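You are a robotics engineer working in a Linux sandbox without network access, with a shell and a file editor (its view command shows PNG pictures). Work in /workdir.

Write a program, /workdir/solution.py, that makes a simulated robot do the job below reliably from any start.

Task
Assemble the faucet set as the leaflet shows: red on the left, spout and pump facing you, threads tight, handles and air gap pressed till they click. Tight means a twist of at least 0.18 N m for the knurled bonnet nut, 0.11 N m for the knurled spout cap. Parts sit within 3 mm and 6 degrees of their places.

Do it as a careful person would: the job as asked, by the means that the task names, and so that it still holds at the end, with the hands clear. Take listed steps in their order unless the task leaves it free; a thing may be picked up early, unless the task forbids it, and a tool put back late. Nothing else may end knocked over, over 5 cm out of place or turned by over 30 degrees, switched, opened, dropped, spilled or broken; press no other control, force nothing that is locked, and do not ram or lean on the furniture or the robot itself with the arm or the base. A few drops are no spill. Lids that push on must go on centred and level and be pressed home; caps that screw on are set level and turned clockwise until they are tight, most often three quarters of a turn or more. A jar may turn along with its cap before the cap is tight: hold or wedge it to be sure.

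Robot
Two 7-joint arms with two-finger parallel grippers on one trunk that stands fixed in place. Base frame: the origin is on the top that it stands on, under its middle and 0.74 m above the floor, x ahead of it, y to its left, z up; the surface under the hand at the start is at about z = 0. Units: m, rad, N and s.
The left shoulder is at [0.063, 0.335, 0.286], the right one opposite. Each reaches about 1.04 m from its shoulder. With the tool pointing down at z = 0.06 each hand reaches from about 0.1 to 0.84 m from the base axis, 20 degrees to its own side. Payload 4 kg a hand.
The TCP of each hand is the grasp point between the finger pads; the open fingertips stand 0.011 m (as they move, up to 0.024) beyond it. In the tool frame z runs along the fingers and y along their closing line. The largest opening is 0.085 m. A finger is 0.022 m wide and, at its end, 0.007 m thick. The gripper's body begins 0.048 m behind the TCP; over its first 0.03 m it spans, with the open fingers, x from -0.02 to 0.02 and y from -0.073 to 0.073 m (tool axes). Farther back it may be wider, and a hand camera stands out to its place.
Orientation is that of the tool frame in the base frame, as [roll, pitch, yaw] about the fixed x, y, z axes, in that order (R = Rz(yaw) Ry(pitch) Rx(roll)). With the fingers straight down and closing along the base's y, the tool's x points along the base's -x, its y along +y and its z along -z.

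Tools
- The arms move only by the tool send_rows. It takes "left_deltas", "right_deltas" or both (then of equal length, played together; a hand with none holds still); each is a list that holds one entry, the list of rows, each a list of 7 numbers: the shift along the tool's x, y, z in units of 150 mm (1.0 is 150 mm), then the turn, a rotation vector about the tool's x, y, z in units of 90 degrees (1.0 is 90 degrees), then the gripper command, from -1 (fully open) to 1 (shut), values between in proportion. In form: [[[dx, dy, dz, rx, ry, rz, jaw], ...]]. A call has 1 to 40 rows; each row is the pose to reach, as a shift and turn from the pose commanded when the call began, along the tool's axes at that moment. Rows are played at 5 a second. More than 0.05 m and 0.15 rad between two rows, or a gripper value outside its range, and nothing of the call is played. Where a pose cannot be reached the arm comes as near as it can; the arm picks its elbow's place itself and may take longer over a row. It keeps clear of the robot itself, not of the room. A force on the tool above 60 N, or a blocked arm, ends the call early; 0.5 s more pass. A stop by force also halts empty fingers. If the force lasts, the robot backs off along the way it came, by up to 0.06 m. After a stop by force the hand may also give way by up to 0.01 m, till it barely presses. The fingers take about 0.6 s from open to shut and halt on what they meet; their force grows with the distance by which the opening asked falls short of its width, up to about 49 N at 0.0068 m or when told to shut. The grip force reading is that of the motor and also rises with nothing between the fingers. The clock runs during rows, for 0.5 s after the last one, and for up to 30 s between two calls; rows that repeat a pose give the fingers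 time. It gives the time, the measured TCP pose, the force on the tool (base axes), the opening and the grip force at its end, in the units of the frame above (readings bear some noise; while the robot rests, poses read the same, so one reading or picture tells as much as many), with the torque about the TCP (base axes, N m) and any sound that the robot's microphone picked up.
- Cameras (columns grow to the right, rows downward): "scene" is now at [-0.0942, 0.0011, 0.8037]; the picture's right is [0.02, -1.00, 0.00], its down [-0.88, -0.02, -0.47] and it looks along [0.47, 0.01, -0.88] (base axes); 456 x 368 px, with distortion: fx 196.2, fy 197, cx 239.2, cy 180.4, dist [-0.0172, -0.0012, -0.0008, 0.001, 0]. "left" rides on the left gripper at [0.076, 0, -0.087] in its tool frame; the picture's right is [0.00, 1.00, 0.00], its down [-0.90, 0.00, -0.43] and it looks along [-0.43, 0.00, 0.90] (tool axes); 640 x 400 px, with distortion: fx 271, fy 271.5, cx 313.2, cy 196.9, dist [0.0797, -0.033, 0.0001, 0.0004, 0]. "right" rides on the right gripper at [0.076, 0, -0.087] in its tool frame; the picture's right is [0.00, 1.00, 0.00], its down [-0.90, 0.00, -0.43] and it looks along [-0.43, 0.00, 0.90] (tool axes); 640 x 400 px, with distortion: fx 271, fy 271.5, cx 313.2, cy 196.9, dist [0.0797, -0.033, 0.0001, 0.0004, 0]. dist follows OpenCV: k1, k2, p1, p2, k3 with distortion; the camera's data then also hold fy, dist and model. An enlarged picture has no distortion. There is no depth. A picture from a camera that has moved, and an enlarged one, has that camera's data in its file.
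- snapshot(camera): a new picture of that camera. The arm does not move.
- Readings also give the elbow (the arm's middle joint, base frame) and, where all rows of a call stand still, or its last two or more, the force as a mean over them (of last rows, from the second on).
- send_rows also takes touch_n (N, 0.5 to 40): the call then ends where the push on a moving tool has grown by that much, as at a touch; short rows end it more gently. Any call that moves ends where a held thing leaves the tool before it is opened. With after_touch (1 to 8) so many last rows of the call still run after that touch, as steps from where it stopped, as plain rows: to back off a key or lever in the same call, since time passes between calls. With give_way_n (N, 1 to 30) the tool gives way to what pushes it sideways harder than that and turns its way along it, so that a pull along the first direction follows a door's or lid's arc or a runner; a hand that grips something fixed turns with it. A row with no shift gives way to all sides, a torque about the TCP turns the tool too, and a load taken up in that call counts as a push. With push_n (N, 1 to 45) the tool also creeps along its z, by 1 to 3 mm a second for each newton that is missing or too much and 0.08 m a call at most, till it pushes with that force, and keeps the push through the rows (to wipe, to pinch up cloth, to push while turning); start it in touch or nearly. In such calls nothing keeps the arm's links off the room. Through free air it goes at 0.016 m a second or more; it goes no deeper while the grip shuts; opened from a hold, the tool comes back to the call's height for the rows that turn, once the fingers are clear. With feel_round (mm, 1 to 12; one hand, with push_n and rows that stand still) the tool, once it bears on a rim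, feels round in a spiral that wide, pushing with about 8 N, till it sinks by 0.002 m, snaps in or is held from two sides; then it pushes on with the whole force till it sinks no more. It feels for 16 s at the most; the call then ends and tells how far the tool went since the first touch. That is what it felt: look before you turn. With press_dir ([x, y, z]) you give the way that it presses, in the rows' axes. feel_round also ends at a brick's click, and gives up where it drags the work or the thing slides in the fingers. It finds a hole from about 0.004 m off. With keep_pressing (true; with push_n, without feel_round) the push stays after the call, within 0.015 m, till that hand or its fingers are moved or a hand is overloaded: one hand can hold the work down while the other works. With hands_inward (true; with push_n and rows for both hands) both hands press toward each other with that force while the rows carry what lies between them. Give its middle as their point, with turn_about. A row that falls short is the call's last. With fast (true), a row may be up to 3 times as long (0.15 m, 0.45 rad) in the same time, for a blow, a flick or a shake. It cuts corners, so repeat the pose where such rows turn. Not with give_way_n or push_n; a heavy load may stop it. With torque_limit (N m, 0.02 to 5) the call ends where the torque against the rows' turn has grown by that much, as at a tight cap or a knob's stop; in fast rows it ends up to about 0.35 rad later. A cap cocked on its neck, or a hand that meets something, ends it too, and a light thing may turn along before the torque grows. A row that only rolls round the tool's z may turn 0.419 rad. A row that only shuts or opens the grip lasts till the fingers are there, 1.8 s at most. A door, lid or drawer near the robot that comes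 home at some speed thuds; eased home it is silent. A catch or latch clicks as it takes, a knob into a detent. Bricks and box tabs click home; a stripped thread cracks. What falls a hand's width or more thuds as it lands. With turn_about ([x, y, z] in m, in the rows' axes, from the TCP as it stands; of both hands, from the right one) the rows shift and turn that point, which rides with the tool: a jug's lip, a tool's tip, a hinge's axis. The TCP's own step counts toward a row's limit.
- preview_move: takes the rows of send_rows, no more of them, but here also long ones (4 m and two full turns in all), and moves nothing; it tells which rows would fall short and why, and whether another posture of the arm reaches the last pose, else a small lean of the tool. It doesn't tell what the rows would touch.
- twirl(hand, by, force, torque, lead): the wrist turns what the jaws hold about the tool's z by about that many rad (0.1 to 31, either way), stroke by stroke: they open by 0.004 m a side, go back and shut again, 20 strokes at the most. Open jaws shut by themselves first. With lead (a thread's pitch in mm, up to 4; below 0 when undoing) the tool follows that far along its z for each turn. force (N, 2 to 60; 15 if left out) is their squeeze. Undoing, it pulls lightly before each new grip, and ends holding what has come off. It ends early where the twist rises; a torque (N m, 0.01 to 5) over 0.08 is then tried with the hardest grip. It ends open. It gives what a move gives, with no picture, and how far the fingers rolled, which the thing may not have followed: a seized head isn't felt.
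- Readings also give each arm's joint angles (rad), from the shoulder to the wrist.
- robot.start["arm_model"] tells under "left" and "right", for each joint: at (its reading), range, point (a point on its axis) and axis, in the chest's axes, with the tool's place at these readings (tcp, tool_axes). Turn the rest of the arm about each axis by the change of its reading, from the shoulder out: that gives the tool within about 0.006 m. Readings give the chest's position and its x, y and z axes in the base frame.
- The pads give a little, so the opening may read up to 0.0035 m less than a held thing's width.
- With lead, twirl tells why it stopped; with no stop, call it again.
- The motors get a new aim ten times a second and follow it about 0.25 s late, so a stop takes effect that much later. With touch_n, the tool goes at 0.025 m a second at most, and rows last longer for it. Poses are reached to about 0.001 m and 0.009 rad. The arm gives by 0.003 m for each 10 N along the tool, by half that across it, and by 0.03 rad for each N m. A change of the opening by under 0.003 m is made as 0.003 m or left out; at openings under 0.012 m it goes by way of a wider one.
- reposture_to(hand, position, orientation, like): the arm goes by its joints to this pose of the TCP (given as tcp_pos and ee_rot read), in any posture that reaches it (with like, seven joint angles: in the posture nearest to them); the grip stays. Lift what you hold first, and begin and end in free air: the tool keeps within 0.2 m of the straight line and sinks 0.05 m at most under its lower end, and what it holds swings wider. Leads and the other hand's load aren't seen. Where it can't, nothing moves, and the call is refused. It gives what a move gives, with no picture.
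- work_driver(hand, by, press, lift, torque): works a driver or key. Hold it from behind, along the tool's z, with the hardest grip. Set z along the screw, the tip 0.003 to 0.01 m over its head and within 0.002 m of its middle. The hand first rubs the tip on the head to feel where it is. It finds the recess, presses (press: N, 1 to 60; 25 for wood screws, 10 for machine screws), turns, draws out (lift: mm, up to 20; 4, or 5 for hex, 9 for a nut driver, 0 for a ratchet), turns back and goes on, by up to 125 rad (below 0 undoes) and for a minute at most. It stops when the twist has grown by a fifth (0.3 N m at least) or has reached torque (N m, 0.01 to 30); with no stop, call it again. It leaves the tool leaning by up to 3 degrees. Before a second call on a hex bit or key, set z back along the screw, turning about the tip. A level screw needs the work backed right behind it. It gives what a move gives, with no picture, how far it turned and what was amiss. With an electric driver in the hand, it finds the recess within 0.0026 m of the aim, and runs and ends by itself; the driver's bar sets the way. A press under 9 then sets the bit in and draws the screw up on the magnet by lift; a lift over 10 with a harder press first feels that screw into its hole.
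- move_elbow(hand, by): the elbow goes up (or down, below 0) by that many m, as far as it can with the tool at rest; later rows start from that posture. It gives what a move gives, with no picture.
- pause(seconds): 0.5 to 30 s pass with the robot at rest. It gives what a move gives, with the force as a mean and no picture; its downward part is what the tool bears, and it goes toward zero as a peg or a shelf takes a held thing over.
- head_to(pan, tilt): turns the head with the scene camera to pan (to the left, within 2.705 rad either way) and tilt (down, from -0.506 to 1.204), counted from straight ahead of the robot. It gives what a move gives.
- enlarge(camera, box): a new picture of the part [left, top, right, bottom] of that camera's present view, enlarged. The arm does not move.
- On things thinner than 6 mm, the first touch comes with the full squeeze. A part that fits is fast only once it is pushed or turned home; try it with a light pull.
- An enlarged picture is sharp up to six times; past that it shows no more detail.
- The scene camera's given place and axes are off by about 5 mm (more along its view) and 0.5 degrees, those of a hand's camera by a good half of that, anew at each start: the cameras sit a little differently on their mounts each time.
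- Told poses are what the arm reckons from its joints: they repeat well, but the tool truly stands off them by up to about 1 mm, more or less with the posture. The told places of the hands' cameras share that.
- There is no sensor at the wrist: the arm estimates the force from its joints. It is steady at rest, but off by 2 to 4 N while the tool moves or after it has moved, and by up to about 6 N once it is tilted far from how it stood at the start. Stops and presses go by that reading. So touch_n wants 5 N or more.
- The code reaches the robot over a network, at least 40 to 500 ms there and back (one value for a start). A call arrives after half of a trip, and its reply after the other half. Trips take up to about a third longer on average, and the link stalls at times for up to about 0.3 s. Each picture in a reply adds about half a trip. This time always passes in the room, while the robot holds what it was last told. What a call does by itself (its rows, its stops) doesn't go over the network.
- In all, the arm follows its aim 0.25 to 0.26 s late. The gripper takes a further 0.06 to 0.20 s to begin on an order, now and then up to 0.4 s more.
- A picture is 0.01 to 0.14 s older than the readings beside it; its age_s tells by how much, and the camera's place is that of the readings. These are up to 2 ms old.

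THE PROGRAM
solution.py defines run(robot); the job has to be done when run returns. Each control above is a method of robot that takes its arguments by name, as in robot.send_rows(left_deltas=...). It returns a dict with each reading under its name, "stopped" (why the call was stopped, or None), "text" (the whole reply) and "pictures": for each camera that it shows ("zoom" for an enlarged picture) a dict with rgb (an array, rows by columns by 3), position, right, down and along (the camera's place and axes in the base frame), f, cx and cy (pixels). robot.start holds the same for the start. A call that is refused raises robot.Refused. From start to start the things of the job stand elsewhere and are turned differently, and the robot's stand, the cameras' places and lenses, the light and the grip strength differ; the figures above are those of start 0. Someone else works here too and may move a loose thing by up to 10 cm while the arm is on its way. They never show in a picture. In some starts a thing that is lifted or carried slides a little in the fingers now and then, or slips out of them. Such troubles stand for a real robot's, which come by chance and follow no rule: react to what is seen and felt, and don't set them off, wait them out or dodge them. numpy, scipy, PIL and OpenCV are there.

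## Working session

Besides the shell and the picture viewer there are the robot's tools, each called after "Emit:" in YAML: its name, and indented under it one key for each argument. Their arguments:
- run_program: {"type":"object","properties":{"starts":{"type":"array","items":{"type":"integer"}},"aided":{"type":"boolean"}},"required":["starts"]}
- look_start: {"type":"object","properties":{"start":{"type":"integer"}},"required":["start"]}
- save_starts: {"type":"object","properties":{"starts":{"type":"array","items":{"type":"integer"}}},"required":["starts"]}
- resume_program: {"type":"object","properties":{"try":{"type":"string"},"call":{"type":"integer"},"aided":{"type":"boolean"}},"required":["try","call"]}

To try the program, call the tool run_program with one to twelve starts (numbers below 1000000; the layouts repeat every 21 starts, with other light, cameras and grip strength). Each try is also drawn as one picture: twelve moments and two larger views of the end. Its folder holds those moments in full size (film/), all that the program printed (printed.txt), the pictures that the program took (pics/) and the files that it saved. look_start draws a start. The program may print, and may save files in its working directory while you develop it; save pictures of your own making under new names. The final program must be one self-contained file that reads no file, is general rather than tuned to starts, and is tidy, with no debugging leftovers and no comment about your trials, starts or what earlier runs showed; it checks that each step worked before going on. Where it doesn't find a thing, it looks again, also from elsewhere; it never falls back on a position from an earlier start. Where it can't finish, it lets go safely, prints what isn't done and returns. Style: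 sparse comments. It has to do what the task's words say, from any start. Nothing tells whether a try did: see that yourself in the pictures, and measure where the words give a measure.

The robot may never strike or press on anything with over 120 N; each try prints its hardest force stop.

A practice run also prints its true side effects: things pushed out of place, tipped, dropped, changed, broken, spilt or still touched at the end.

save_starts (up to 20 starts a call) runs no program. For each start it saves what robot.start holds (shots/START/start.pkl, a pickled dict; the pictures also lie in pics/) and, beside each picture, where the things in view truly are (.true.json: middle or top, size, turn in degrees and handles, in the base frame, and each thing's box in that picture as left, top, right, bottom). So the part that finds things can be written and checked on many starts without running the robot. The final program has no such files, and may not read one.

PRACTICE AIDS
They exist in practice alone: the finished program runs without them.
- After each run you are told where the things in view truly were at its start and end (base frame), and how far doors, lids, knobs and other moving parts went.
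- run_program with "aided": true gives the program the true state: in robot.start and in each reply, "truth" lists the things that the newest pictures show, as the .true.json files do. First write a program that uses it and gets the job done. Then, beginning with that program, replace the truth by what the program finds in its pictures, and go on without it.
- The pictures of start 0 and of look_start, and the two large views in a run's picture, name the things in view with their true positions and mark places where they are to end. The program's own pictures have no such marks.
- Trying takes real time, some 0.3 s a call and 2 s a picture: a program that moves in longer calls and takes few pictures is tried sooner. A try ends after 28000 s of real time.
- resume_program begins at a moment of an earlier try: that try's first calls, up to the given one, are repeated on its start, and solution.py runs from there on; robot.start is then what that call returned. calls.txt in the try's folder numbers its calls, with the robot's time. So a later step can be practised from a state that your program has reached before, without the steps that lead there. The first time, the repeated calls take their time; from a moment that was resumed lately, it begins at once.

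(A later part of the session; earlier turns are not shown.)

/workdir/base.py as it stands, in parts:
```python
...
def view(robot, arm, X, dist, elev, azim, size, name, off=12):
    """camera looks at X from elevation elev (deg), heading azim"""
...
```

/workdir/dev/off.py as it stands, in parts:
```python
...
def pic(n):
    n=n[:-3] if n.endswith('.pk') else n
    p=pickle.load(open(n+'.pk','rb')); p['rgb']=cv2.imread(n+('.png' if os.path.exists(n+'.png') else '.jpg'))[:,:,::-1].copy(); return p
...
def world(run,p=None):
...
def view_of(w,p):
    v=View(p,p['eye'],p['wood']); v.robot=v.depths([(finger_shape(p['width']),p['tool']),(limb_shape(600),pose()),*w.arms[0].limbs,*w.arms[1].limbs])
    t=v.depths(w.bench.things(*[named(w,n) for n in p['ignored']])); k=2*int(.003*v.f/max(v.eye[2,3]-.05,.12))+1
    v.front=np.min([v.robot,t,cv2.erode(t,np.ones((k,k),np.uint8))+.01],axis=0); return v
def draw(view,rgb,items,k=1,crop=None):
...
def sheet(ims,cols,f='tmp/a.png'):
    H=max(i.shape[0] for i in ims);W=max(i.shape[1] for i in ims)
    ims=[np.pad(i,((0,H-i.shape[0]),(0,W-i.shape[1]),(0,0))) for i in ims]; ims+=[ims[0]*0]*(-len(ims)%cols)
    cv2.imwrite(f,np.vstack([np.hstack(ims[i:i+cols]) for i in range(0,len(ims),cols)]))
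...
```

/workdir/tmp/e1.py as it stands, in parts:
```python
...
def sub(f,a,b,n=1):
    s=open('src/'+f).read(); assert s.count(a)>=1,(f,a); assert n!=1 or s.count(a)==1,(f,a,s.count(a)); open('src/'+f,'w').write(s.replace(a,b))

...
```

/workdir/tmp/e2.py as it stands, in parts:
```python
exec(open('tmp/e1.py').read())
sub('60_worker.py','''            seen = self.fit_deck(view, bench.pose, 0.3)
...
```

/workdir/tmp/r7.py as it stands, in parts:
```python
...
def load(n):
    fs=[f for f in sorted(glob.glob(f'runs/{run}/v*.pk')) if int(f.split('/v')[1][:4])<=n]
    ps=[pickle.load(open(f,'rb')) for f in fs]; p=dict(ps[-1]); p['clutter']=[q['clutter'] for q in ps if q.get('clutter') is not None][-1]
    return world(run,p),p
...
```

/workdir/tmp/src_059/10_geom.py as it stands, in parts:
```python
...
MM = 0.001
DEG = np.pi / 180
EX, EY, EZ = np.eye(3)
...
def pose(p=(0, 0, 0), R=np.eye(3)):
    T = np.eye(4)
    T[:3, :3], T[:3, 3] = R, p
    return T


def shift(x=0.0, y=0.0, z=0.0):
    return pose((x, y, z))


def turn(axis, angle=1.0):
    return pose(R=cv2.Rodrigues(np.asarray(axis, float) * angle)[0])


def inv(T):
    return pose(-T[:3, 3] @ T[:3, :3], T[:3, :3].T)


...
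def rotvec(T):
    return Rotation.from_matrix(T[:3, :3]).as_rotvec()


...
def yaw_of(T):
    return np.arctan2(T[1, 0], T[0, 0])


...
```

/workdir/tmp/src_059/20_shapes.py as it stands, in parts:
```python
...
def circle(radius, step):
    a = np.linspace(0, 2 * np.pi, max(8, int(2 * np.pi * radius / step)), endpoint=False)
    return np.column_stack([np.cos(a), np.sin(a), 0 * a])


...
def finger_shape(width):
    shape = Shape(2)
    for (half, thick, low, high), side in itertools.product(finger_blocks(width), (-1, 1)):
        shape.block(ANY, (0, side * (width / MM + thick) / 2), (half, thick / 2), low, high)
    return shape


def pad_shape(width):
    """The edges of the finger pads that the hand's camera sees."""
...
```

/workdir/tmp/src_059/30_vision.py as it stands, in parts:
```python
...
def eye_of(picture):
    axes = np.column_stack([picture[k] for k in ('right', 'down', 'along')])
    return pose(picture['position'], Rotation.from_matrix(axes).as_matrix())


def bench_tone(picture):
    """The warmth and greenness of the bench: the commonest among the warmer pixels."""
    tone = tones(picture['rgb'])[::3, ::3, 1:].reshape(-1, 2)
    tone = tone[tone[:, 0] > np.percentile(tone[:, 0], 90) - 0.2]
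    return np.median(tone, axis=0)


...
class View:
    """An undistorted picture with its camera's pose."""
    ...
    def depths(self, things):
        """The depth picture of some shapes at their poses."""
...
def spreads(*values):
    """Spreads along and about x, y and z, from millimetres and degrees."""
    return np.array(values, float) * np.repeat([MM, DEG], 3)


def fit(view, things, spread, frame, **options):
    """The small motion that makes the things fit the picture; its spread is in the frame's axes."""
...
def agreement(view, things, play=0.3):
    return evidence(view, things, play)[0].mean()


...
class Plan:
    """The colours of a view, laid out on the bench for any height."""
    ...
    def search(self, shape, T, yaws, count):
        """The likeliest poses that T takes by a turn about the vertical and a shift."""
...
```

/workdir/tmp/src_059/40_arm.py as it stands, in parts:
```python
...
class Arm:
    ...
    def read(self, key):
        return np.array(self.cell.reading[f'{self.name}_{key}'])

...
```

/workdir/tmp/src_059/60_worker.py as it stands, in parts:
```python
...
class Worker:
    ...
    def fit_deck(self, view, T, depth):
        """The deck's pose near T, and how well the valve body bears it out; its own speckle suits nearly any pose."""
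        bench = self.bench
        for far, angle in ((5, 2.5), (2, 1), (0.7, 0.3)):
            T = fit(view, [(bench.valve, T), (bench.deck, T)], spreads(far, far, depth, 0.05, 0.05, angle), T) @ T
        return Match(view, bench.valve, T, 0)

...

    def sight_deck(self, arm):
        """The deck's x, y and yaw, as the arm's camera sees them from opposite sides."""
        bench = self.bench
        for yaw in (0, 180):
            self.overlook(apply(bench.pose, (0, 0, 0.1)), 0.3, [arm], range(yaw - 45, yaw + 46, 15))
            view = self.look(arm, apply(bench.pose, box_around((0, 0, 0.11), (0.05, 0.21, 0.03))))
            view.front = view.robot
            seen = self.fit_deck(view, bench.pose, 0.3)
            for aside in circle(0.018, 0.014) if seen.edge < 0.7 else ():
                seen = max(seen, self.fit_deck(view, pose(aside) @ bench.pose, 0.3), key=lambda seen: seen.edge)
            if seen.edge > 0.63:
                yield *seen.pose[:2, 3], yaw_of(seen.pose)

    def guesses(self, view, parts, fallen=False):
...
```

View /workdir/runs/059_start257/film.png

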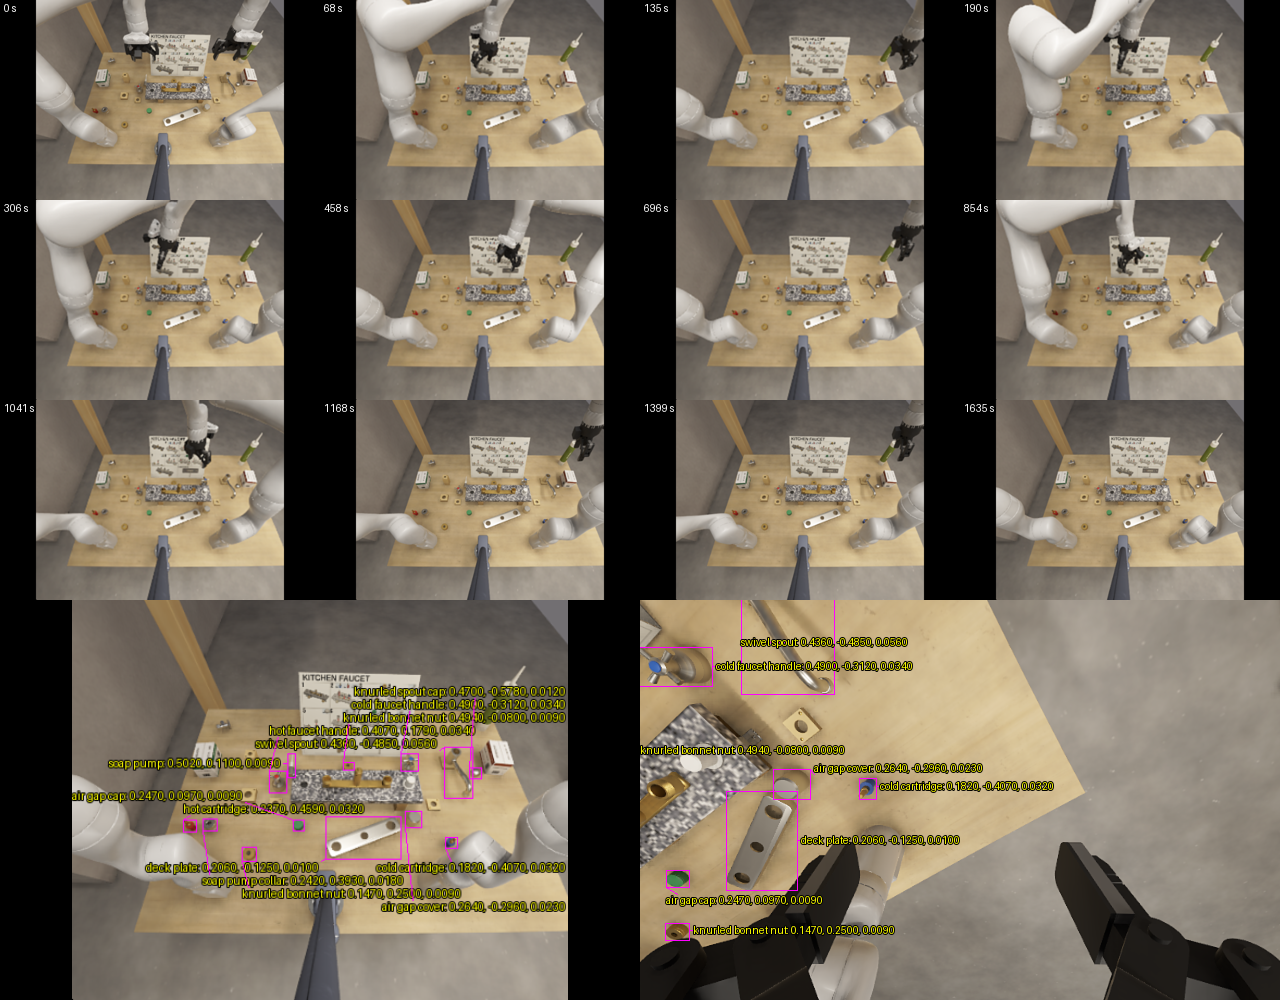

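```bash
cd /workdir && sed -n 133,143p src/60_worker.py; sed -n 1,100p src/30_vision.py; grep -n "class Cell" -A72 src/40_arm.py; cat runs/059_start257/pics/013_zoom.json; ls tmp/d*.py
```

```text
            stale = np.linalg.norm(cameras - eye, axis=1).min() < 0.09
            slants.append((25 * relief.hides(points, eye) + 5 * lean_of(slant) + 4 * stale, slant))
        return self.overlook(middle, far, slants=sorted(slants, key=lambda option: option[0]))

    def fit_deck(self, view, T, depth):
        """The deck's pose near T, and how well the valve body bears it out; its own speckle suits nearly any pose."""
        bench = self.bench
        for far, angle in ((5, 2.5), (2, 1), (0.7, 0.3)):
            T = fit(view, [(bench.valve, T), (bench.deck, T)], spreads(far, far, depth, 0.05, 0.05, angle), T) @ T
        return Match(view, bench.valve, T, 0)

# ---------------------------------------------------------------- vision

def ramp(x, zero, one):
    return np.clip((x - zero) / (one - zero), 0, 1)


def tones(rgb):
    """Lightness, warmth and greenness, on a log scale."""
    r, g, b = cv2.split(np.log(cv2.GaussianBlur(rgb.astype(np.float32), (0, 0), 0.9) + 6))
    return np.dstack([(r + g + b) / 3, r - b, g - (r + b) / 2])


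def eye_of(picture):
    axes = np.column_stack([picture[k] for k in ('right', 'down', 'along')])
    return pose(picture['position'], Rotation.from_matrix(axes).as_matrix())


def bench_tone(picture):
    """The warmth and greenness of the bench: the commonest among the warmer pixels."""
    tone = tones(picture['rgb'])[::3, ::3, 1:].reshape(-1, 2)
    tone = tone[tone[:, 0] > np.percentile(tone[:, 0], 90) - 0.2]
    return np.median(tone, axis=0)


def sample(image, uv):
    return cv2.remap(image, uv.astype(np.float32), None, cv2.INTER_LINEAR, borderMode=cv2.BORDER_REPLICATE)


class View:
    """An undistorted picture with its camera's pose."""

    def __init__(self, picture, eye, wood):
        self.eye, self.f, self.centre = eye, picture['f'], np.array([picture['cx'], picture['cy']])
        self.tones = tones(picture['rgb'])
        self.size = np.array(self.tones.shape[1::-1])
        tone = self.tones[..., 1:] - wood
        bench = (np.abs(tone) < (0.15, 0.035)).all(2)
        if bench.mean() > 0.15:
            tone -= np.median(tone[bench], axis=0)
        warm, green = tone[..., 0], tone[..., 1]
        self.colours = {GREEN: ramp(green, 0.1, 0.25) * ramp(warm, 0.0, -0.2), BLUE: ramp(warm, -0.46, -0.68),
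                        RED: ramp(green, -0.12, -0.25) * ramp(warm, -0.1, 0.1),
                        BRASS: ramp(warm + 3 * green, 0.28, 0.5) * ramp(warm, 0.0, 0.15)}
        vivid = np.max(list(self.colours.values()), axis=0)
        self.colours[GREY] = ramp(warm + 1.5 * green, -0.12, -0.26) * (1 - vivid)
        self.colours[WOOD] = 1 - np.maximum(vivid, self.colours[GREY])
        # Glare washes brass out to the hue of the bench, but leaves it lighter.
        around = ndimage.median_filter(self.tones[::16, ::16, 0], 13, mode='reflect')
        glare = ramp(self.tones[..., 0] - cv2.resize(around, tuple(self.size)), 0.14, 0.26)
        self.colours[BRASS] = np.maximum(self.colours[BRASS], glare * ramp(warm + 3 * green, -0.05, 0.1))
        self.front = self.robot = self.depths([])

    def project(self, points):
        p = apply(inv(self.eye), points)
        z = np.maximum(p[..., 2], 0.01)
        return self.centre + self.f * p[..., :2] / z[..., None], z

    def keep_new(self, earlier):
        """Takes all that an earlier view from the same place shows alike for bare bench."""
        uv = np.stack(np.meshgrid(*map(np.arange, self.size)), -1)
        rays = np.dstack([(uv - self.centre) / self.f, np.ones(uv.shape[:2])]) @ self.eye[:3, :3].T
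        uv = earlier.project(self.eye[:3, 3] + rays * self.eye[2, 3] / np.maximum(-rays[..., 2:], 0.1))[0]
        now, then = (tone - cv2.GaussianBlur(tone, (0, 0), 5) * np.float32([1, 0, 0])
                     for tone in (self.tones, sample(earlier.tones, uv)))
        now, around = now - np.median(now - then, axis=(0, 1)), np.ones((5, 5), np.uint8)
        excess = (np.maximum(now - cv2.dilate(then, around), cv2.erode(then, around) - now) * [1, 1, 2]).max(2)
        new = cv2.morphologyEx(ramp(excess, 0.04, 0.09), cv2.MORPH_CLOSE, np.ones((15, 15), np.uint8))
        self.colours = {k: (colour * new + (k == WOOD) * (1 - new)).astype(np.float32) for k, colour in self.colours.items()}

    def footprint(self):
        """The middle and half size of a box round what it shows of the bench."""
        corners = (np.array([(0, 0), (1, 0), (0, 1), (1, 1)]) * self.size - self.centre) / self.f
        rays = unit(np.column_stack([corners, np.ones(4)])) @ self.eye[:3, :3].T
        ends = rays[:, :2] * self.eye[2, 3] / np.maximum(-rays[:, 2:], 0.6)
        ends = np.vstack([ends, 0.7 * ends]) + self.eye[:2, 3]
        return (ends.min(0) + ends.max(0)) / 2, np.ptp(ends, axis=0) / 2

    def pixels(self, points):
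        """Rows and columns of the points, their depths, and which are in the picture."""
        uv, z = self.project(points)
        at = np.clip(np.round(uv), 0, self.size - 1).astype(int)
        return (at[..., 1], at[..., 0]), z, ((uv > 1) & (uv < self.size - 2)).all(-1) & (z > 0.02)

    def depths(self, things):
        """The depth picture of some shapes at their poses."""
        front = np.full(self.size[::-1], 9, np.float32)
        for shape, T in things:
            if not self.pixels(apply(T, shape.hull(0.01)))[2].any():
                continue
            (v, u), z, inside = self.pixels(apply(T, shape.skin[:, :3]))
            if inside.any():
                layer = np.full_like(front, 9)
                np.minimum.at(layer, (v[inside], u[inside]), z[inside].astype(np.float32))
                k = 2 * int(0.6 * shape.step * MM * self.f / np.percentile(z[inside], 10) + 0.7) + 1
                front = np.minimum(front, cv2.erode(layer, np.ones((k, k), np.uint8)))
        return front

    def sees(self, points, front, slack=0.002):
        at, z, inside = self.pixels(points)
        return inside & (z < front[at] + slack)
167:class Cell:
168-    """The robot with its latest readings and its cameras."""
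169-
170-    def __init__(self, robot):
171-        self.robot, self.reading, self.clicked = robot, dict(robot.start), False
172-        self.arms = [Arm(self, 'left'), Arm(self, 'right')]
173-        self.lenses = robot.start['pictures']
174-        self.wood = {name: bench_tone(picture) for name, picture in self.lenses.items()}
175-
176-    def call(self, name, **arguments):
177-        try:
178-            reply = getattr(self.robot, name)(**arguments)
179-        except self.robot.Refused as refusal:
180-            reply = {'stopped': 'refused', 'text': str(refusal)}
181-        self.reading.update(reply)
182-        self.clicked |= 'snap' in reply['text']
183-        return reply
184-
185-    def photograph(self, camera, eye, points):
186-        """An enlarged picture of the points, as far as the camera at eye has them in its field."""
187-        lens = self.lenses[camera]
188-        size = np.array(lens['rgb'].shape[1::-1])
189-        p = apply(inv(eye), points)
190-        uv = np.clip((lens['cx'], lens['cy']) + lens['f'] * p[:, :2] / np.maximum(p[:, 2:], 0.02), 0, size)
191-        half = size / 2 * np.clip(((np.ptp(uv, axis=0) + 12) / size).max(), 0.2, 1)
192-        middle = np.clip((uv.min(0) + uv.max(0)) / 2, half, size - half)
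193-        box = np.round([*(middle - half), *(middle + half)]).astype(int).tolist()
194-        return self.call('enlarge', camera=camera, box=box)['pictures']['zoom']
195-
196-
{"position": [-0.0919, -0.0002, 0.8059], "right": [-0.0019, -1.0, 0.0], "down": [-0.8686, 0.0016, -0.4954], "along": [0.4954, -0.0009, -0.8686], "f": 421.3, "cx": 228.8, "cy": 176.4, "age_s": 0.11}tmp/d1.py
tmp/d2.py
tmp/d3.py
tmp/d4.py
tmp/d5.py
tmp/d6.py
tmp/d7.py
```

```bash
cd /workdir && python3 tmp/s5.py 3 059_start257 13 24 29 58 63 81 && sed -n 236,356p src/30_vision.py; grep -n "def valve_shape" -A22 src/20_shapes.py
```

```text
    points, normals = apply(T, skin[:, :3]), skin[:, 3:6] @ T[:3, :3].T
    ray = unit(points - view.eye[:3, 3])
    facing = -(normals * ray).sum(1)
    at, z, inside = view.pixels(points)
    bare = (facing > 0.1) & (~inside | (z < view.depths([(shape, T)])[at] + 0.004))
    seen = bare & inside & (z < view.front[at] + 0.002)
    if not seen.any():
        return 0.0, 0.0
    mirrors_sky = (ray + 2 * facing[:, None] * normals)[:, 2] > 0.45
    finish = np.where((skin[:, 9] == CHROME) & mirrors_sky, GREY, skin[:, 9])
    shares = [np.average(colour[at][here], weights=facing[here]) for k, colour in view.colours.items()
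              if (here := seen & (finish == k)).sum() > 6]
    return np.prod(shares) ** (1 / len(shares)) if shares else 0.7, facing[seen].sum() / facing[bare].sum()


def gloss(view, shape, T):
    """How much the shape's dome looks like a mirror ball under a light from above."""
    points = apply(T, shape.dome)
    normals, ray = unit(points - T[:3, 3]), unit(points - view.eye[:3, 3])
    facing = -(normals * ray).sum(1)
    seen = (facing > 0.3) & view.sees(points, view.front)
    lightness = view.tones[view.pixels(points[seen])[0]][:, 0]
    if seen.sum() < 30 or lightness.std() < 0.1:
        return 0.0
    lights = unit(EZ + np.vstack([0 * EZ] + [slant * circle(1, 0.7) for slant in (0.3, 0.6, 1)]))
    mirrored = (ray + 2 * facing[:, None] * normals)[seen]
    return ramp(np.corrcoef(lightness, np.exp(3 * lights @ mirrored.T))[0, 1:].max(), 0.55, 0.8)


class Match:
    """How well the view bears out a shape at a pose; its weight also counts how much of the view that explains."""

    def __init__(self, view, shape, T, trial):
        hits, strength = evidence(view, [(shape, T)])
        self.pose, self.trial, self.edge = T, trial, hits.mean()
        self.colour, self.share = colouring(view, shape, T)
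        self.merit = self.edge * ramp(self.colour, -0.5, 0.5)
        self.weight = (np.mean(hits * strength) - 0.2) * np.sqrt(len(hits)) * ramp(self.colour, -0.5, 0.5)
        self.likeness, self.brass = self.edge, BRASS in shape.skin[:, 9]
        if shape.dome is not None and T[2, 2] > 0.9:
            shine = gloss(view, shape, T)
            self.likeness, self.weight = 0.4 * self.edge + 0.6 * shine, self.weight + 4 * shine

    def plausible(self, edge=0.45):
        """The colour of brass says little, so its edges have to say more."""
        return self.edge > max(edge, 0.65 * self.brass) and self.colour > 0.25 and self.share > 0.08


def match(view, shape, trials, frame=None, favour=0.1, **options):
    """The best fit of a shape from trials of (pose, spread); the others have to beat the first by favour."""
    found = []
    for i, (start, spread) in enumerate(trials):
        centre = pose(apply(start, shape.hull().mean(0))) if frame is None else frame
        found.append(Match(view, shape, fit(view, [(shape, start)], spread, centre, **options) @ start, i))
        if found[-1].merit > (0.88 if i else 0.97 - favour):
            break
    return max(found, key=lambda seen: seen.merit + favour * (seen.trial == 0))


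PLAN_CELL = 0.002


def stencil(shape, T):
    """Groups of points, as seen from above, that should and should not show a colour."""
    points, up = apply(T, shape.skin[:, :3]), shape.skin[:, 3:6] @ T[2, :3]
    order = np.argsort(-points[:, 2])
    cells = np.round(points[order, :2] / PLAN_CELL).astype(int)
    corner = cells.min(0) - 6
    free = np.ones(cells.max(0) - corner + 7, bool)
    free[tuple((cells - corner).T)] = False
    top = order[np.unique(cells @ [1, 4096], return_index=True)[1]]
    top = top[(up[top] > 0.8) | (shape.skin[top, 9] != CHROME)]
    points, finish = points[top], np.where(shape.skin[top, 9] == CHROME, GREY, shape.skin[top, 9]).astype(int)
    away = ndimage.distance_transform_edt(free)
    ring = (np.argwhere((away > 1.9) & (away < 4)) + corner) * PLAN_CELL
    ring = np.column_stack([ring, points[cKDTree(points[:, :2]).query(ring)[1], 2]])
    rng = np.random.default_rng(0)
    groups = [(k, True, points[finish == k]) for k in np.unique(finish) if k != ANY and (finish == k).sum() > 5]
    groups.append((np.bincount(finish)[:ANY].argmax(), False, ring))
    return [(k, wanted, rng.permutation(p)[:int(np.clip(len(p) / 6, 20, 70))]) for k, wanted, p in groups]


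class Plan:
    """The colours of a view, laid out on the bench for any height."""

    def __init__(self, view, middle, half):
        self.view, self.layers, self.pad = view, {}, 120
        self.count = (2 * np.array(half) / PLAN_CELL).astype(int)
        self.corner = np.array(middle[:2]) - half
        axes = [c + PLAN_CELL * np.arange(-self.pad, n + self.pad) for c, n in zip(self.corner, self.count)]
        self.grid = np.stack(np.meshgrid(*axes, 0, indexing='ij'), -1)[:, :, 0].astype(np.float32)

    def layer(self, finish, level):
        if level not in self.layers:
            at, z, inside = self.view.pixels(self.grid + EZ * level * 0.008)
            self.layers[level] = at, inside & (z < self.view.front[at] + 0.012)
        if (finish, level) not in self.layers:
            at, seen = self.layers[level]
            self.layers[finish, level] = np.where(seen, self.view.colours[finish][at], np.float32(0.25))
        return self.layers[finish, level]

    def search(self, shape, T, yaws, count):
        """The likeliest poses that T takes by a turn about the vertical and a shift."""
        groups, best, which = stencil(shape, T), np.zeros(self.count), np.zeros(self.count)
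        for yaw in yaws:
            score = np.ones(self.count, np.float32)
            for finish, wanted, points in groups:
                total = np.zeros(self.count, np.float32)
                cells = np.round(apply(turn(EZ, yaw), points) / (PLAN_CELL, PLAN_CELL, 0.008)).astype(int)
                for i, j, level in cells + (self.pad, self.pad, 0):
                    total += self.layer(finish, level)[i:i + self.count[0], j:j + self.count[1]]
                total /= len(points)
                score *= total ** (1 / (len(groups) - 1)) if wanted else np.maximum(1 - total, 0)
            which[score > best] = yaw
            best = np.maximum(best, score)
        peaks = np.argwhere((best == ndimage.maximum_filter(best, 11)) & (best > 0.3))
        peaks = peaks[np.argsort(-best[tuple(peaks.T)])][:count]
        return [(best[i, j], shift(*self.corner + (i * PLAN_CELL, j * PLAN_CELL)) @ turn(EZ, which[i, j]) @ T)
                for i, j in peaks]


215:def valve_shape():
216-    """The valve body and the air gap, about the foot of the spout's post."""
217-    shape = Shape().block(BRASS, (0, 0), (14, 114), 87, 92, 3, 3)
218-    for y in (-0.1, 0.1):
219-        shape.lathe(BRASS, [(14.8, 92), (14.8, 109.5), (15.4, 110), (15.4, 118.2), (14.5, 119), (11.9, 119),
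220-                            (10.6, 117.5), (10.6, 94), (0, 94)], shift(y=y))
221-    shape.lathe(BRASS, [(12.3, 92), (12.3, 165), (9.5, 168), (4.8, 168), (4.8, 178), (3.7, 179), (0, 179)])
222-    shape.seam(12.3, 115).seam(12.3, 154.5)
223-    return shape.lathe(GREY, [(20, 84), (20, 87), (14, 87), (14, 117), (12, 119), (0, 119)], shift(y=-0.178))
224-
225-
226-def deck_shape():
227-    return Shape(2).block(GREY, (0, 0), (60, 220), 64, 84, holes=[(0, 178, 13.5)])
228-
229-
230-def jig_shape():
231-    """The deck's feet, the soap bottle under it and the holders that are screwed to the bench beside it."""
232-    shape = Shape(2).lathe(WOOD, [(11, 10), (11, 35), (0, 35)], shift(0.155, -0.385))
233-    shape.lathe(GREY, [(23, 0), (23, 63)], shift(y=0.178))
234-    for middle, half, high in [((-35, 285), (22, 22), 12), ((-35, -285), (22, 22), 12), ((0, 385), (27, 27), 20),
235-                               ((135, 385), (20, 20), 78), ((155, -385), (30, 30), 10),
236-                               ((0, 120), (56, 19), 64), ((0, -160), (56, 19), 64)]:
237-        shape.block(WOOD, middle, half, 0, high)
```

View /workdir/tmp/a.png

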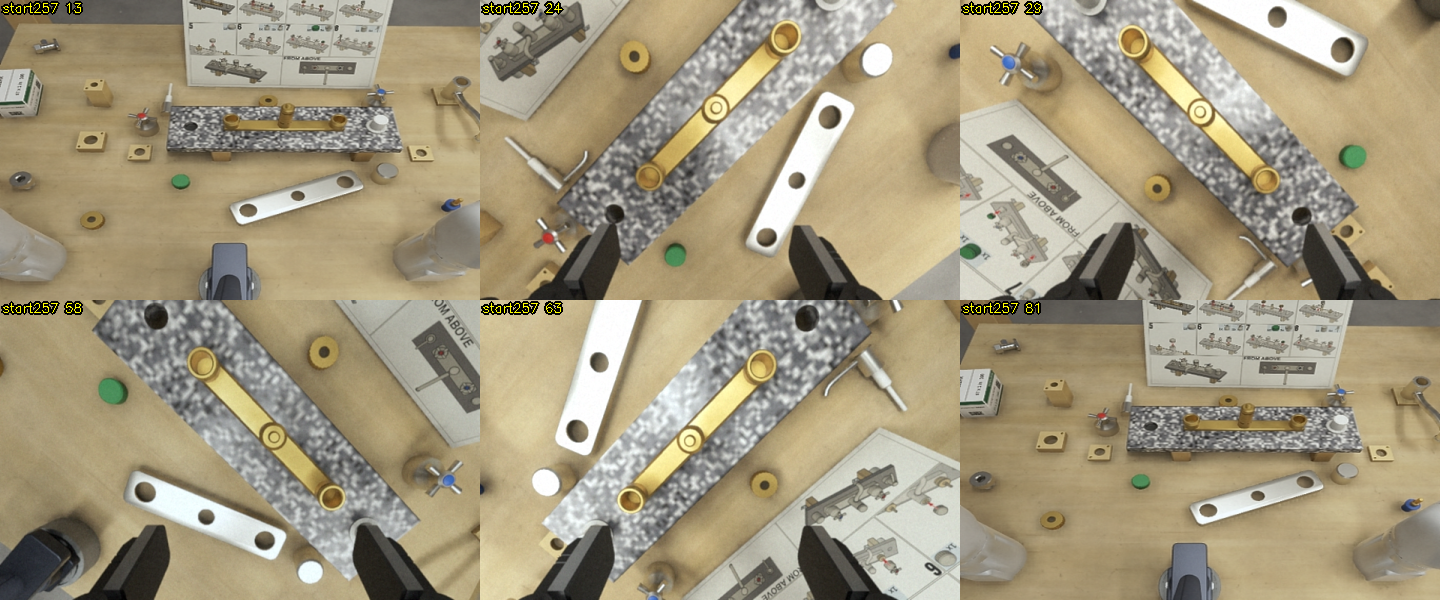

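```bash
cd /workdir && cat > tmp/d8.py <<'EOF'
exec(open('dev/off.py').read())
run=sys.argv[1]
def P(n,kind='zoom'):
    f='runs/%s/pics/%03d_%s'%(run,n,kind); p=json.load(open(f+'.json')); p['rgb']=cv2.imread(f+'.png')[:,:,::-1].copy(); return p
w=world(run); b=w.bench
wood={c:bench_tone(P(0,c)) for c in ('scene','left','right')}
print(wood)
p=P(13); eye=eye_of(P(12,'scene')); middle=eye[:3,3]-eye[:3,2]*eye[2,3]/eye[2,2]
v=View(p,eye_of(p),wood['scene'])
spotted=Plan(v,middle,(.25,.4)).search(b.valve,pose(),np.arange(-44,45,2)*DEG,4)
fits=[w.fit_deck(v,T,2) for _,T in spotted]
for (s,T),f in zip(spotted,fits): print('%.2f'%s,T[:3,3]/MM,round(yaw_of(T)/DEG,1),'->',f.pose[:3,3]/MM,round(yaw_of(f.pose)/DEG,1),'%.2f %.2f %.2f'%(f.edge,f.colour,f.share))
seen=max(fits,key=lambda s:s.edge*s.colour); B=shift(*seen.pose[:2,3])@turn(EZ,yaw_of(seen.pose))
ims=[draw(v,p['rgb'],[(b.valve,seen.pose),(b.deck,seen.pose,(255,255,0))],2)[:800,:912]]
for n,c in ((24,'left'),(29,'left'),(58,'right'),(63,'right')):
    p=P(n); v=View(p,eye_of(p),wood[c])
    for start,name in ((B,'found'),(shift(.365,-.1),'true')):
        f=w.fit_deck(v,start,.3); print(n,name,f.pose[:3,3]/MM,round(yaw_of(f.pose)/DEG,1),'%.2f %.2f %.2f'%(f.edge,f.colour,f.share))
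    if n in (24,58,63): ims.append(draw(v,p['rgb'],[(b.valve,f.pose),(b.deck,f.pose,(255,255,0))],2)[:800,150:1062])
sheet(ims,2)
EOF
OMP_NUM_THREADS=1 python3 tmp/d8.py 059_start257
```

```text
{'scene': array([0.37, 0.08], dtype=float32), 'left': array([0.4 , 0.08], dtype=float32), 'right': array([0.35, 0.09], dtype=float32)}
0.79 [363.74 -85.05   0.  ] -2.0 -> [362.98 -82.26   1.26] -0.1 0.71 0.90 1.00
0.67 [365.74 -19.05   0.  ] -14.0 -> [365.35 -21.64  -0.12] -10.6 0.52 0.63 1.00
0.64 [367.74   0.95   0.  ] -16.0 -> [367.73  -1.99  -0.12] -16.0 0.56 0.57 1.00
0.63 [385.74  50.95   0.  ] -24.0 -> [387.72  49.38  -0.06] -24.1 0.42 0.52 1.00
24 found [361.76 -85.16  -0.02] -0.5 0.55 0.88 0.88
24 true [361.7  -98.54  -0.03] -0.5 0.68 0.90 0.84
29 found [365.84 -93.51   0.08] -0.1 0.70 0.84 0.86
29 true [365.93 -95.89  -0.06] -0.1 0.71 0.84 0.85
58 found [364.24 -81.8    0.4 ] -0.1 0.49 0.84 1.00
58 true [365.07 -99.68   0.56] 0.3 0.75 0.86 1.00
63 found [362.15 -82.74   0.24] -0.5 0.52 0.81 1.00
63 true [362.22 -96.32   0.23] -0.5 0.64 0.82 1.00
```

View /workdir/tmp/a.png

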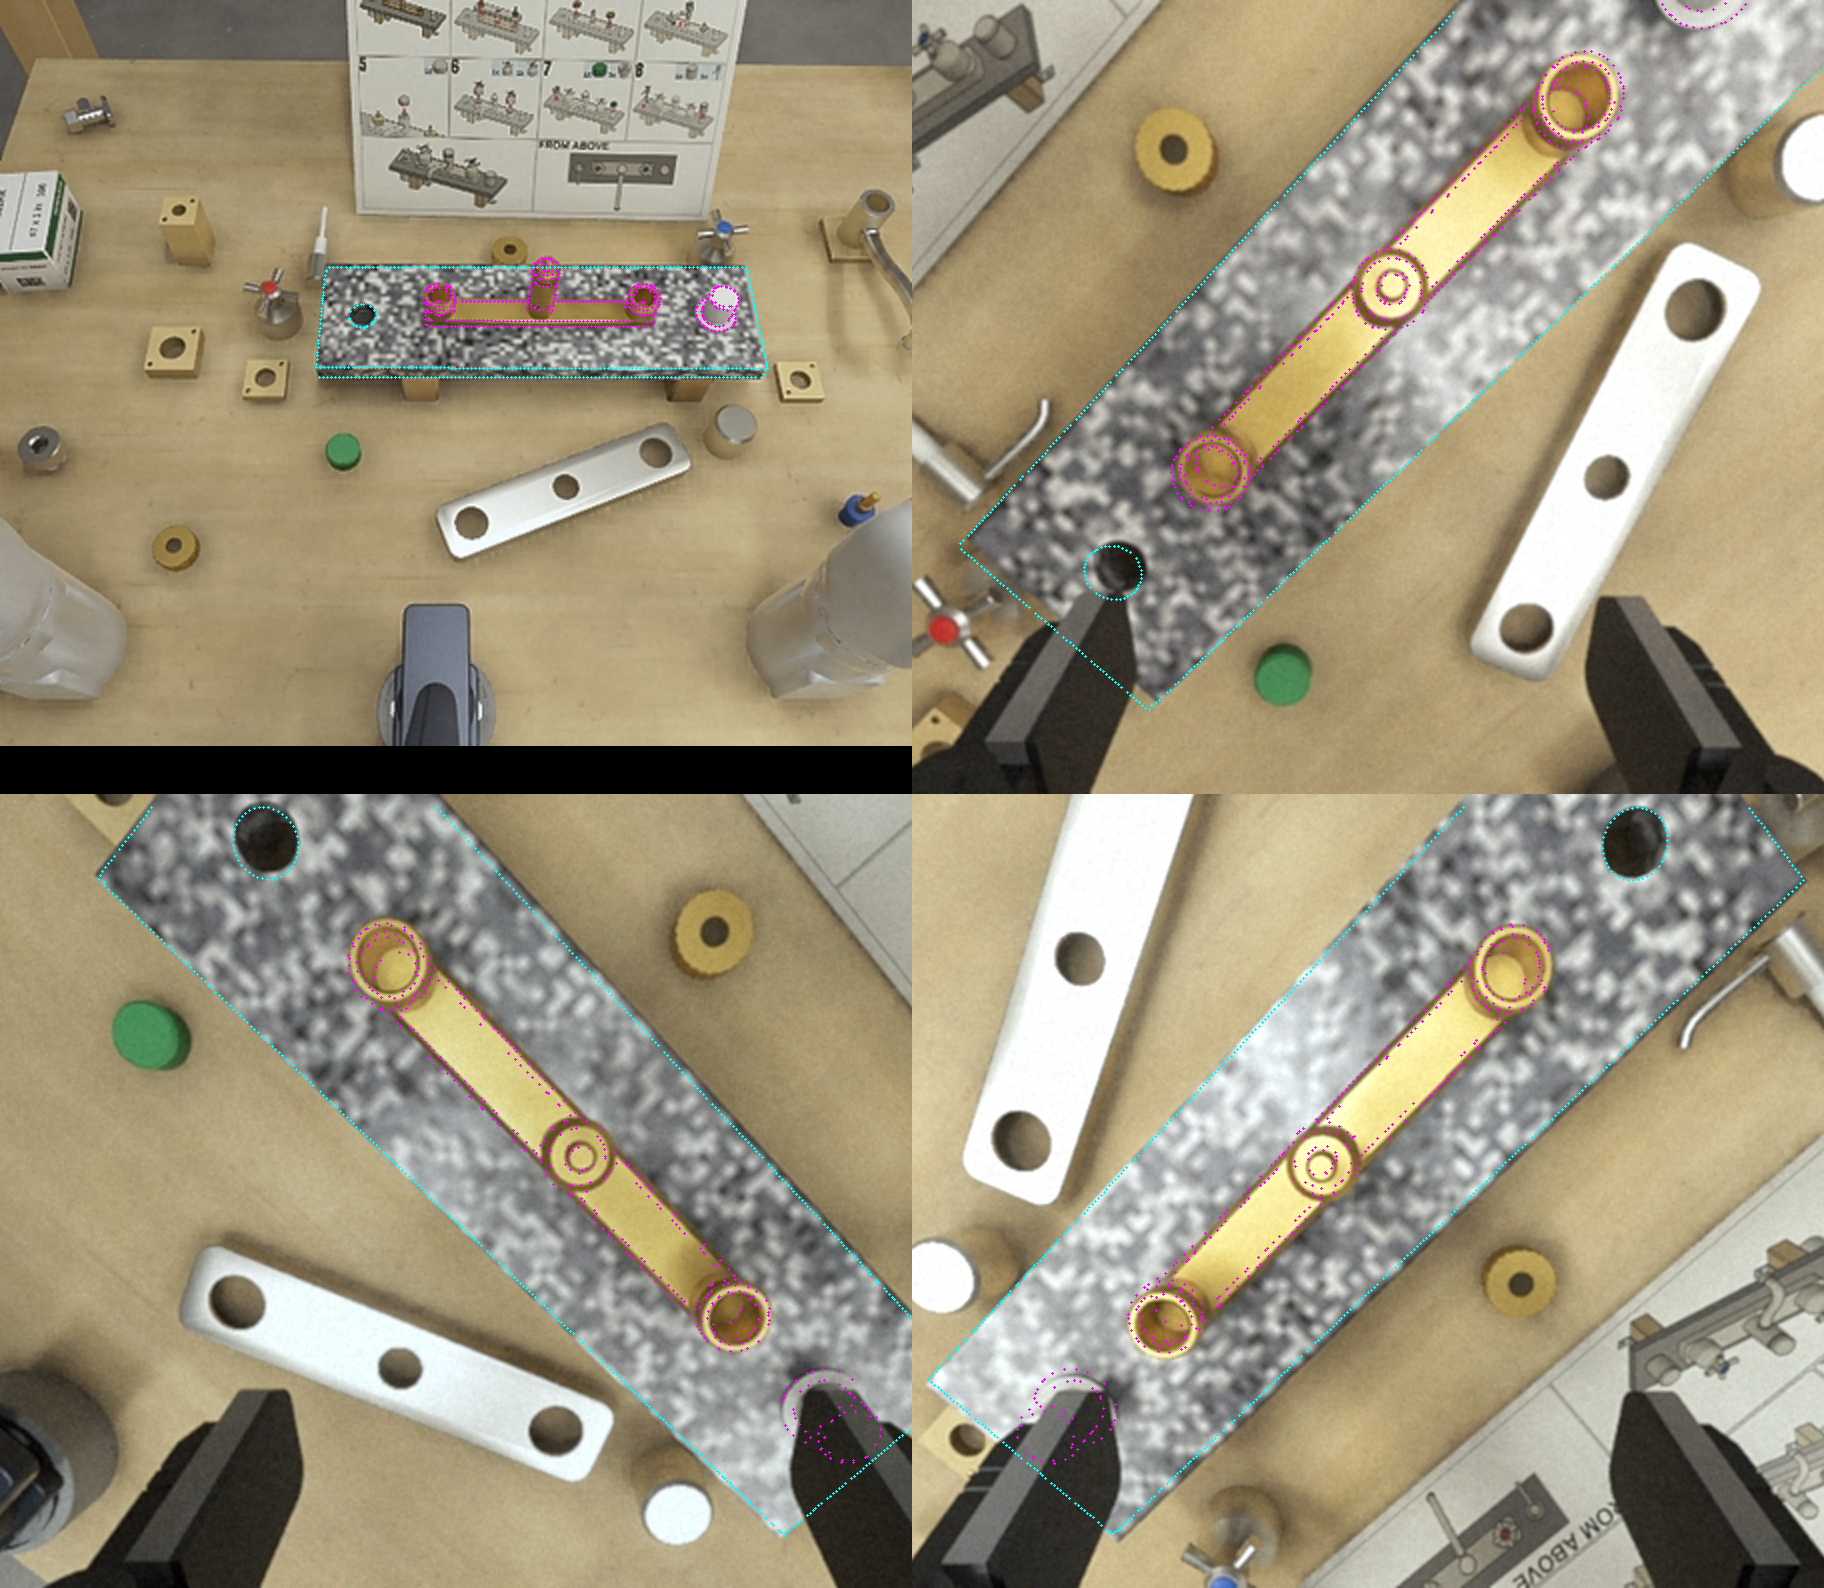

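```bash
cd /workdir && grep -n "def circle" -A5 src/10_geom.py; grep -n "self.camera" src/40_arm.py; cat > tmp/d9.py <<'EOF'
exec(open('dev/off.py').read())
run=sys.argv[1]
def P(n,kind='zoom'):
    f='runs/%s/pics/%03d_%s'%(run,n,kind); p=json.load(open(f+'.json')); p['rgb']=cv2.imread(f+'.png')[:,:,::-1].copy(); return p
w=world(run); b=w.bench
wood={c:bench_tone(P(0,c)) for c in ('scene','left','right')}
B=shift(.363,-.0823)@turn(EZ,-.1*DEG)
ims=[]
for arm,m,ns in ((w.arms[0],19,(24,29)),(w.arms[1],52,(58,63))):
    cam0=arm.camera; p=P(m); view=View(p,eye_of(p),wood[arm.name]); tool=view.eye@inv(cam0); pads=pad_shape(.0853)
    frame,spread=pose(tool[:3,3],view.eye[:3,:3]),spreads(2,2,3,.25,.25,.25); best,score=None,0
    for offset in sorted(itertools.product((0,-5,5),(0,-5,5),range(-24,25,4)),key=np.linalg.norm):
        start=pose(view.eye[:3,:3]@offset*MM)@tool
        seen=fit(view,[(pads,start)],spread,frame,rounds=(1,.4,.15,0,0))@start
        best,score=max((best,score),(seen,agreement(view,[(pads,seen)],0)),key=lambda pair:pair[1])
        if score>.92: break
    cam=inv(best)@view.eye
    print(arm.name,'score %.2f'%score,(cam-cam0)[:3,3]/MM,rotvec(inv(cam0)@cam)/DEG)
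    ims.append(draw(view,p['rgb'],[(pads,best)],1))
    for n in ns:
        p=P(n); tool=eye_of(p)@inv(cam0); v=View(p,tool@cam,wood[arm.name]); v.front=v.depths([(finger_shape(.0853),tool)])
        fs=[w.fit_deck(v,pose(a)@B,.3) for a in [0*EZ,*circle(.018,.014)]]
        print(n,p['rgb'].shape,p['f'],' '.join('%.0f,%.0f:%.2f'%(*f.pose[:2,3]/MM,f.edge) for f in fs))
        f=max(fs,key=lambda f:f.edge); ims.append(draw(v,p['rgb'],[(b.valve,f.pose),(b.deck,f.pose,(255,255,0))],1))
sheet(ims,3)
EOF
OMP_NUM_THREADS=1 python3 tmp/d9.py 059_start257; grep -h "^deck" runs/04[56]_start*/log.txt runs/050_start*/log.txt | awk '{print $NF}' | sort -n | awk '{a[NR]=$1} END {print NR, a[1], a[2], a[5], a[int(NR/4)], a[int(NR/2)], a[NR]}'
```

```text
76:        self.camera = inv(self.pose) @ eye_of(start['pictures'][name])
left score 0.97 [ 2.58 -0.75 -5.3 ] [ 0.04 -0.08 -0.14]
24 (397, 640, 3) 343.0 363,-85:0.58 1363,-82:0.00 1070,625:0.00 363,918:0.00 -344,625:0.00 -637,-82:0.00 -344,-789:0.00 363,-1082:0.00 1070,-789:0.00
29 (397, 640, 3) 340.9 365,-82:0.56 1363,-82:0.00 1070,625:0.00 363,918:0.00 -344,625:0.00 -637,-82:0.00 -344,-789:0.00 363,-1082:0.00 1070,-789:0.00
right score 0.94 [-1.36 -0.35  2.7 ] [-0.02  0.08  0.05]
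58 (397, 640, 3) 343.0 364,-84:0.57 1363,-82:0.00 1070,625:0.00 363,918:0.00 -344,625:0.00 -637,-82:0.00 -344,-789:0.00 363,-1082:0.00 1070,-789:0.00
63 (397, 640, 3) 344.0 363,-98:0.80 1363,-82:0.00 1070,625:0.00 363,918:0.00 -344,625:0.00 -637,-82:0.00 -344,-789:0.00 363,-1082:0.00 1070,-789:0.00
144 0.30 0.30 0.67 0.74 0.77 0.99
```

```bash
cd /workdir && grep -n "def circle" -A5 src/*.py; grep -n "circle(" src/*.py | cut -c1-190; python3 - <<'EOF'
exec(open('tmp/e1.py').read())
sub('60_worker.py', """            seen = self.fit_deck(view, bench.pose, 0.3)
            for aside in circle(0.018, 0.014) if seen.edge < 0.7 else ():
                seen = max(seen, self.fit_deck(view, pose(aside) @ bench.pose, 0.3), key=lambda seen: seen.edge)
            if seen.edge > 0.63:
                yield *seen.pose[:2, 3], yaw_of(seen.pose)
""", """            seen = max((self.fit_deck(view, T, 0.3) for T in self.deck_starts(view)), key=lambda seen: seen.edge)
            if seen.edge > 0.63:
                yield *seen.pose[:2, 3], yaw_of(seen.pose)
""")
sub('60_worker.py', """    def sight_deck(self, arm):
""", """    def deck_starts(self, view):
        \"\"\"Poses to fit the deck from: where it is thought to be, and where the colours round there suggest.\"\"\"
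        T = self.bench.pose
        spotted = Plan(view, T[:3, 3], (0.07, 0.07)).search(self.bench.valve, pose(), yaw_of(T) + np.arange(-4, 5) * DEG, 2)
        return [T] + [guess for _, guess in spotted]

    def sight_deck(self, arm):
""")
EOF
cat > tmp/d10.py <<'EOF'
exec(open('dev/off.py').read())
rng=np.random.default_rng(int(sys.argv[1])); R=[]
dirs=sorted(glob.glob('runs/04[56]_start*')+glob.glob('runs/050_start*'))[int(sys.argv[1])::2]
for d in dirs:
    run=d[5:]; k=int(run.split('start')[1])%21
    for f in sorted(glob.glob('%s/v*_sight_deck.pk'%d))[:4]:
        p=pic(f); w=world(run,p); b=w.bench; v=view_of(w,p); v.front=v.robot
        F=pickle.load(open(sorted(glob.glob('%s/v*_inspect.pk'%d))[0],'rb'))['deck']
        b.pose=shift(*rng.uniform(-.04,.04,2))@F@turn(EZ,rng.uniform(-2.5,2.5)*DEG)
        t=time.process_time(); fs=[w.fit_deck(v,T,.3) for T in w.deck_starts(v)]; s=max(fs,key=lambda s:s.edge)
        err=np.linalg.norm((s.pose-F)[:2,3])/MM; wrong=[q.edge for q in fs if np.linalg.norm((q.pose-F)[:2,3])>.006]
        R.append((s.edge,err,abs(yaw_of(inv(F)@s.pose))/DEG,max(wrong,default=0),time.process_time()-t))
        if err>4 or s.edge<.66: print(run,f[-20:],np.round(R[-1],2),len(fs),flush=True)
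R=np.array(R); print(len(R),'edge min %.2f'%R[:,0].min(),'err max %.1f'%R[:,1].max(),'yaw max %.2f'%R[:,2].max(),'best wrong %.2f'%R[:,3].max(),'time %.1f'%R[:,4].mean())
EOF
(OMP_NUM_THREADS=1 timeout 500 python3 tmp/d10.py 0 > tmp/o0.txt 2>&1 & OMP_NUM_THREADS=1 timeout 500 python3 tmp/d10.py 1 > tmp/o1.txt 2>&1; wait); cat tmp/o0.txt tmp/o1.txt | tail -30
```

```text
src/20_shapes.py:6:def circle(radius, step):
src/20_shapes.py-7-    a = np.linspace(0, 2 * np.pi, max(8, int(2 * np.pi * radius / step)), endpoint=False)
src/20_shapes.py-8-    return np.column_stack([np.cos(a), np.sin(a), 0 * a])
src/20_shapes.py-9-
src/20_shapes.py-10-
src/20_shapes.py-11-def pointing(origin, direction):
src/20_shapes.py:6:def circle(radius, step):
src/20_shapes.py:48:        return self.sweep(finish, profile, T, lambda r: (circle(r, self.step) * r, circle(r, self.step)))
src/20_shapes.py:52:        out = circle(radius, self.step)
src/30_vision.py:260:    lights = unit(EZ + np.vstack([0 * EZ] + [slant * circle(1, 0.7) for slant in (0.3, 0.6, 1)]))
src/50_bench.py:52:        forearm = np.linspace(*arm.links.forward(q)[1][1:], 8)[:, None] + circle(1, 1) * 0.035 - EZ * 0.05
src/50_bench.py:228:        for way in circle(1, 0.39):
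src/50_bench.py:308:        leans = [pose()] + [turn(axis, lean * DEG) for axis in circle(1, 1) for lean in (15, 30, 45)]
src/50_bench.py:324:        for way in circle(1, 0.39):
src/60_worker.py:131:        for slant in [pose()] + [turn(axis, angle * DEG) for angle in (15, 30, 45, 58) for axis in circle(1, 0.52)]:
src/60_worker.py:187:            for aside in circle(0.018, 0.014) if seen.edge < 0.7 else ():
src/60_worker.py:266:                arm = self.peer(spot + 0.02 * circle(1, 0.5)) if hidden else self.overlook(spot, 0.44)
src/60_worker.py:361:        leans = [pose()] + [turn(axis, lean * DEG) for axis in circle(1, 0.7) for lean in (18, 36, 54)]
src/60_worker.py:379:        leans = [pose()] + [about(mouth, turn(axis, 28 * DEG)) @ shift(z=0.015) for axis in circle(1, 0.7)]
046_start185 /v0046_sight_deck.pk [ 0.51 30.54  0.19  0.51  2.39] 3
046_start187 /v0019_sight_deck.pk [ 0.51 32.31  0.17  0.51  2.55] 3
046_start187 /v0023_sight_deck.pk [ 0.58 74.2   0.25  0.58  2.7 ] 3
046_start187 /v0047_sight_deck.pk [ 0.55 26.7   0.19  0.55  2.42] 3
046_start189 /v0019_sight_deck.pk [ 0.5  86.66  0.1   0.5   2.41] 3
046_start189 /v0046_sight_deck.pk [ 0.55 29.66  0.2   0.55  1.85] 2
046_start189 /v0050_sight_deck.pk [ 0.56 14.14  0.21  0.56  1.63] 2
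046_start191 /v0019_sight_deck.pk [ 0.5  33.25  0.16  0.5   2.54] 3
046_start191 /v0023_sight_deck.pk [ 0.51 28.43  0.11  0.51  1.66] 2
046_start191 /v0050_sight_deck.pk [ 0.55 24.41  0.17  0.55  2.67] 3
050_start205 /v0018_sight_deck.pk [ 0.54 24.23  0.05  0.54  1.58] 2
050_start205 /v0022_sight_deck.pk [ 0.56 26.28  0.05  0.56  1.58] 2
050_start205 /v0044_sight_deck.pk [ 0.48 43.14  0.34  0.48  1.55] 2
050_start205 /v0048_sight_deck.pk [ 0.54 41.36  0.16  0.54  1.67] 2
050_start207 /v0019_sight_deck.pk [ 0.58 78.53  0.16  0.58  2.42] 3
050_start207 /v0023_sight_deck.pk [ 0.51 28.56  0.12  0.51  2.22] 3
050_start207 /v0045_sight_deck.pk [ 0.58 15.    0.11  0.58  1.57] 2
050_start209 /v0049_sight_deck.pk [ 0.55 46.78  0.3   0.55  2.57] 3
050_start211 /v0020_sight_deck.pk [ 0.5  24.71  0.37  0.5   1.63] 2
050_start211 /v0024_sight_deck.pk [ 0.49 24.85  0.17  0.49  1.72] 2
050_start211 /v0047_sight_deck.pk [ 0.49 24.75  0.22  0.49  2.43] 3
050_start211 /v0051_sight_deck.pk [ 0.52 25.53  0.04  0.52  1.62] 2
050_start213 /v0018_sight_deck.pk [ 0.55 27.18  0.2   0.55  1.64] 2
050_start213 /v0044_sight_deck.pk [ 0.55 25.46  0.1   0.55  2.52] 3
050_start213 /v0048_sight_deck.pk [ 0.55 23.6   0.32  0.55  2.25] 3
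050_start215 /v0019_sight_deck.pk [ 0.51 21.64  0.24  0.51  1.7 ] 2
050_start215 /v0023_sight_deck.pk [ 0.55 24.06  0.18  0.55  1.56] 2
050_start215 /v0046_sight_deck.pk [ 0.55 95.42  0.14  0.55  2.45] 3
050_start215 /v0050_sight_deck.pk [ 0.58 27.12  0.03  0.58  1.65] 2
72 edge min 0.47 err max 95.4 yaw max 0.56 best wrong 0.58 time 2.0
```

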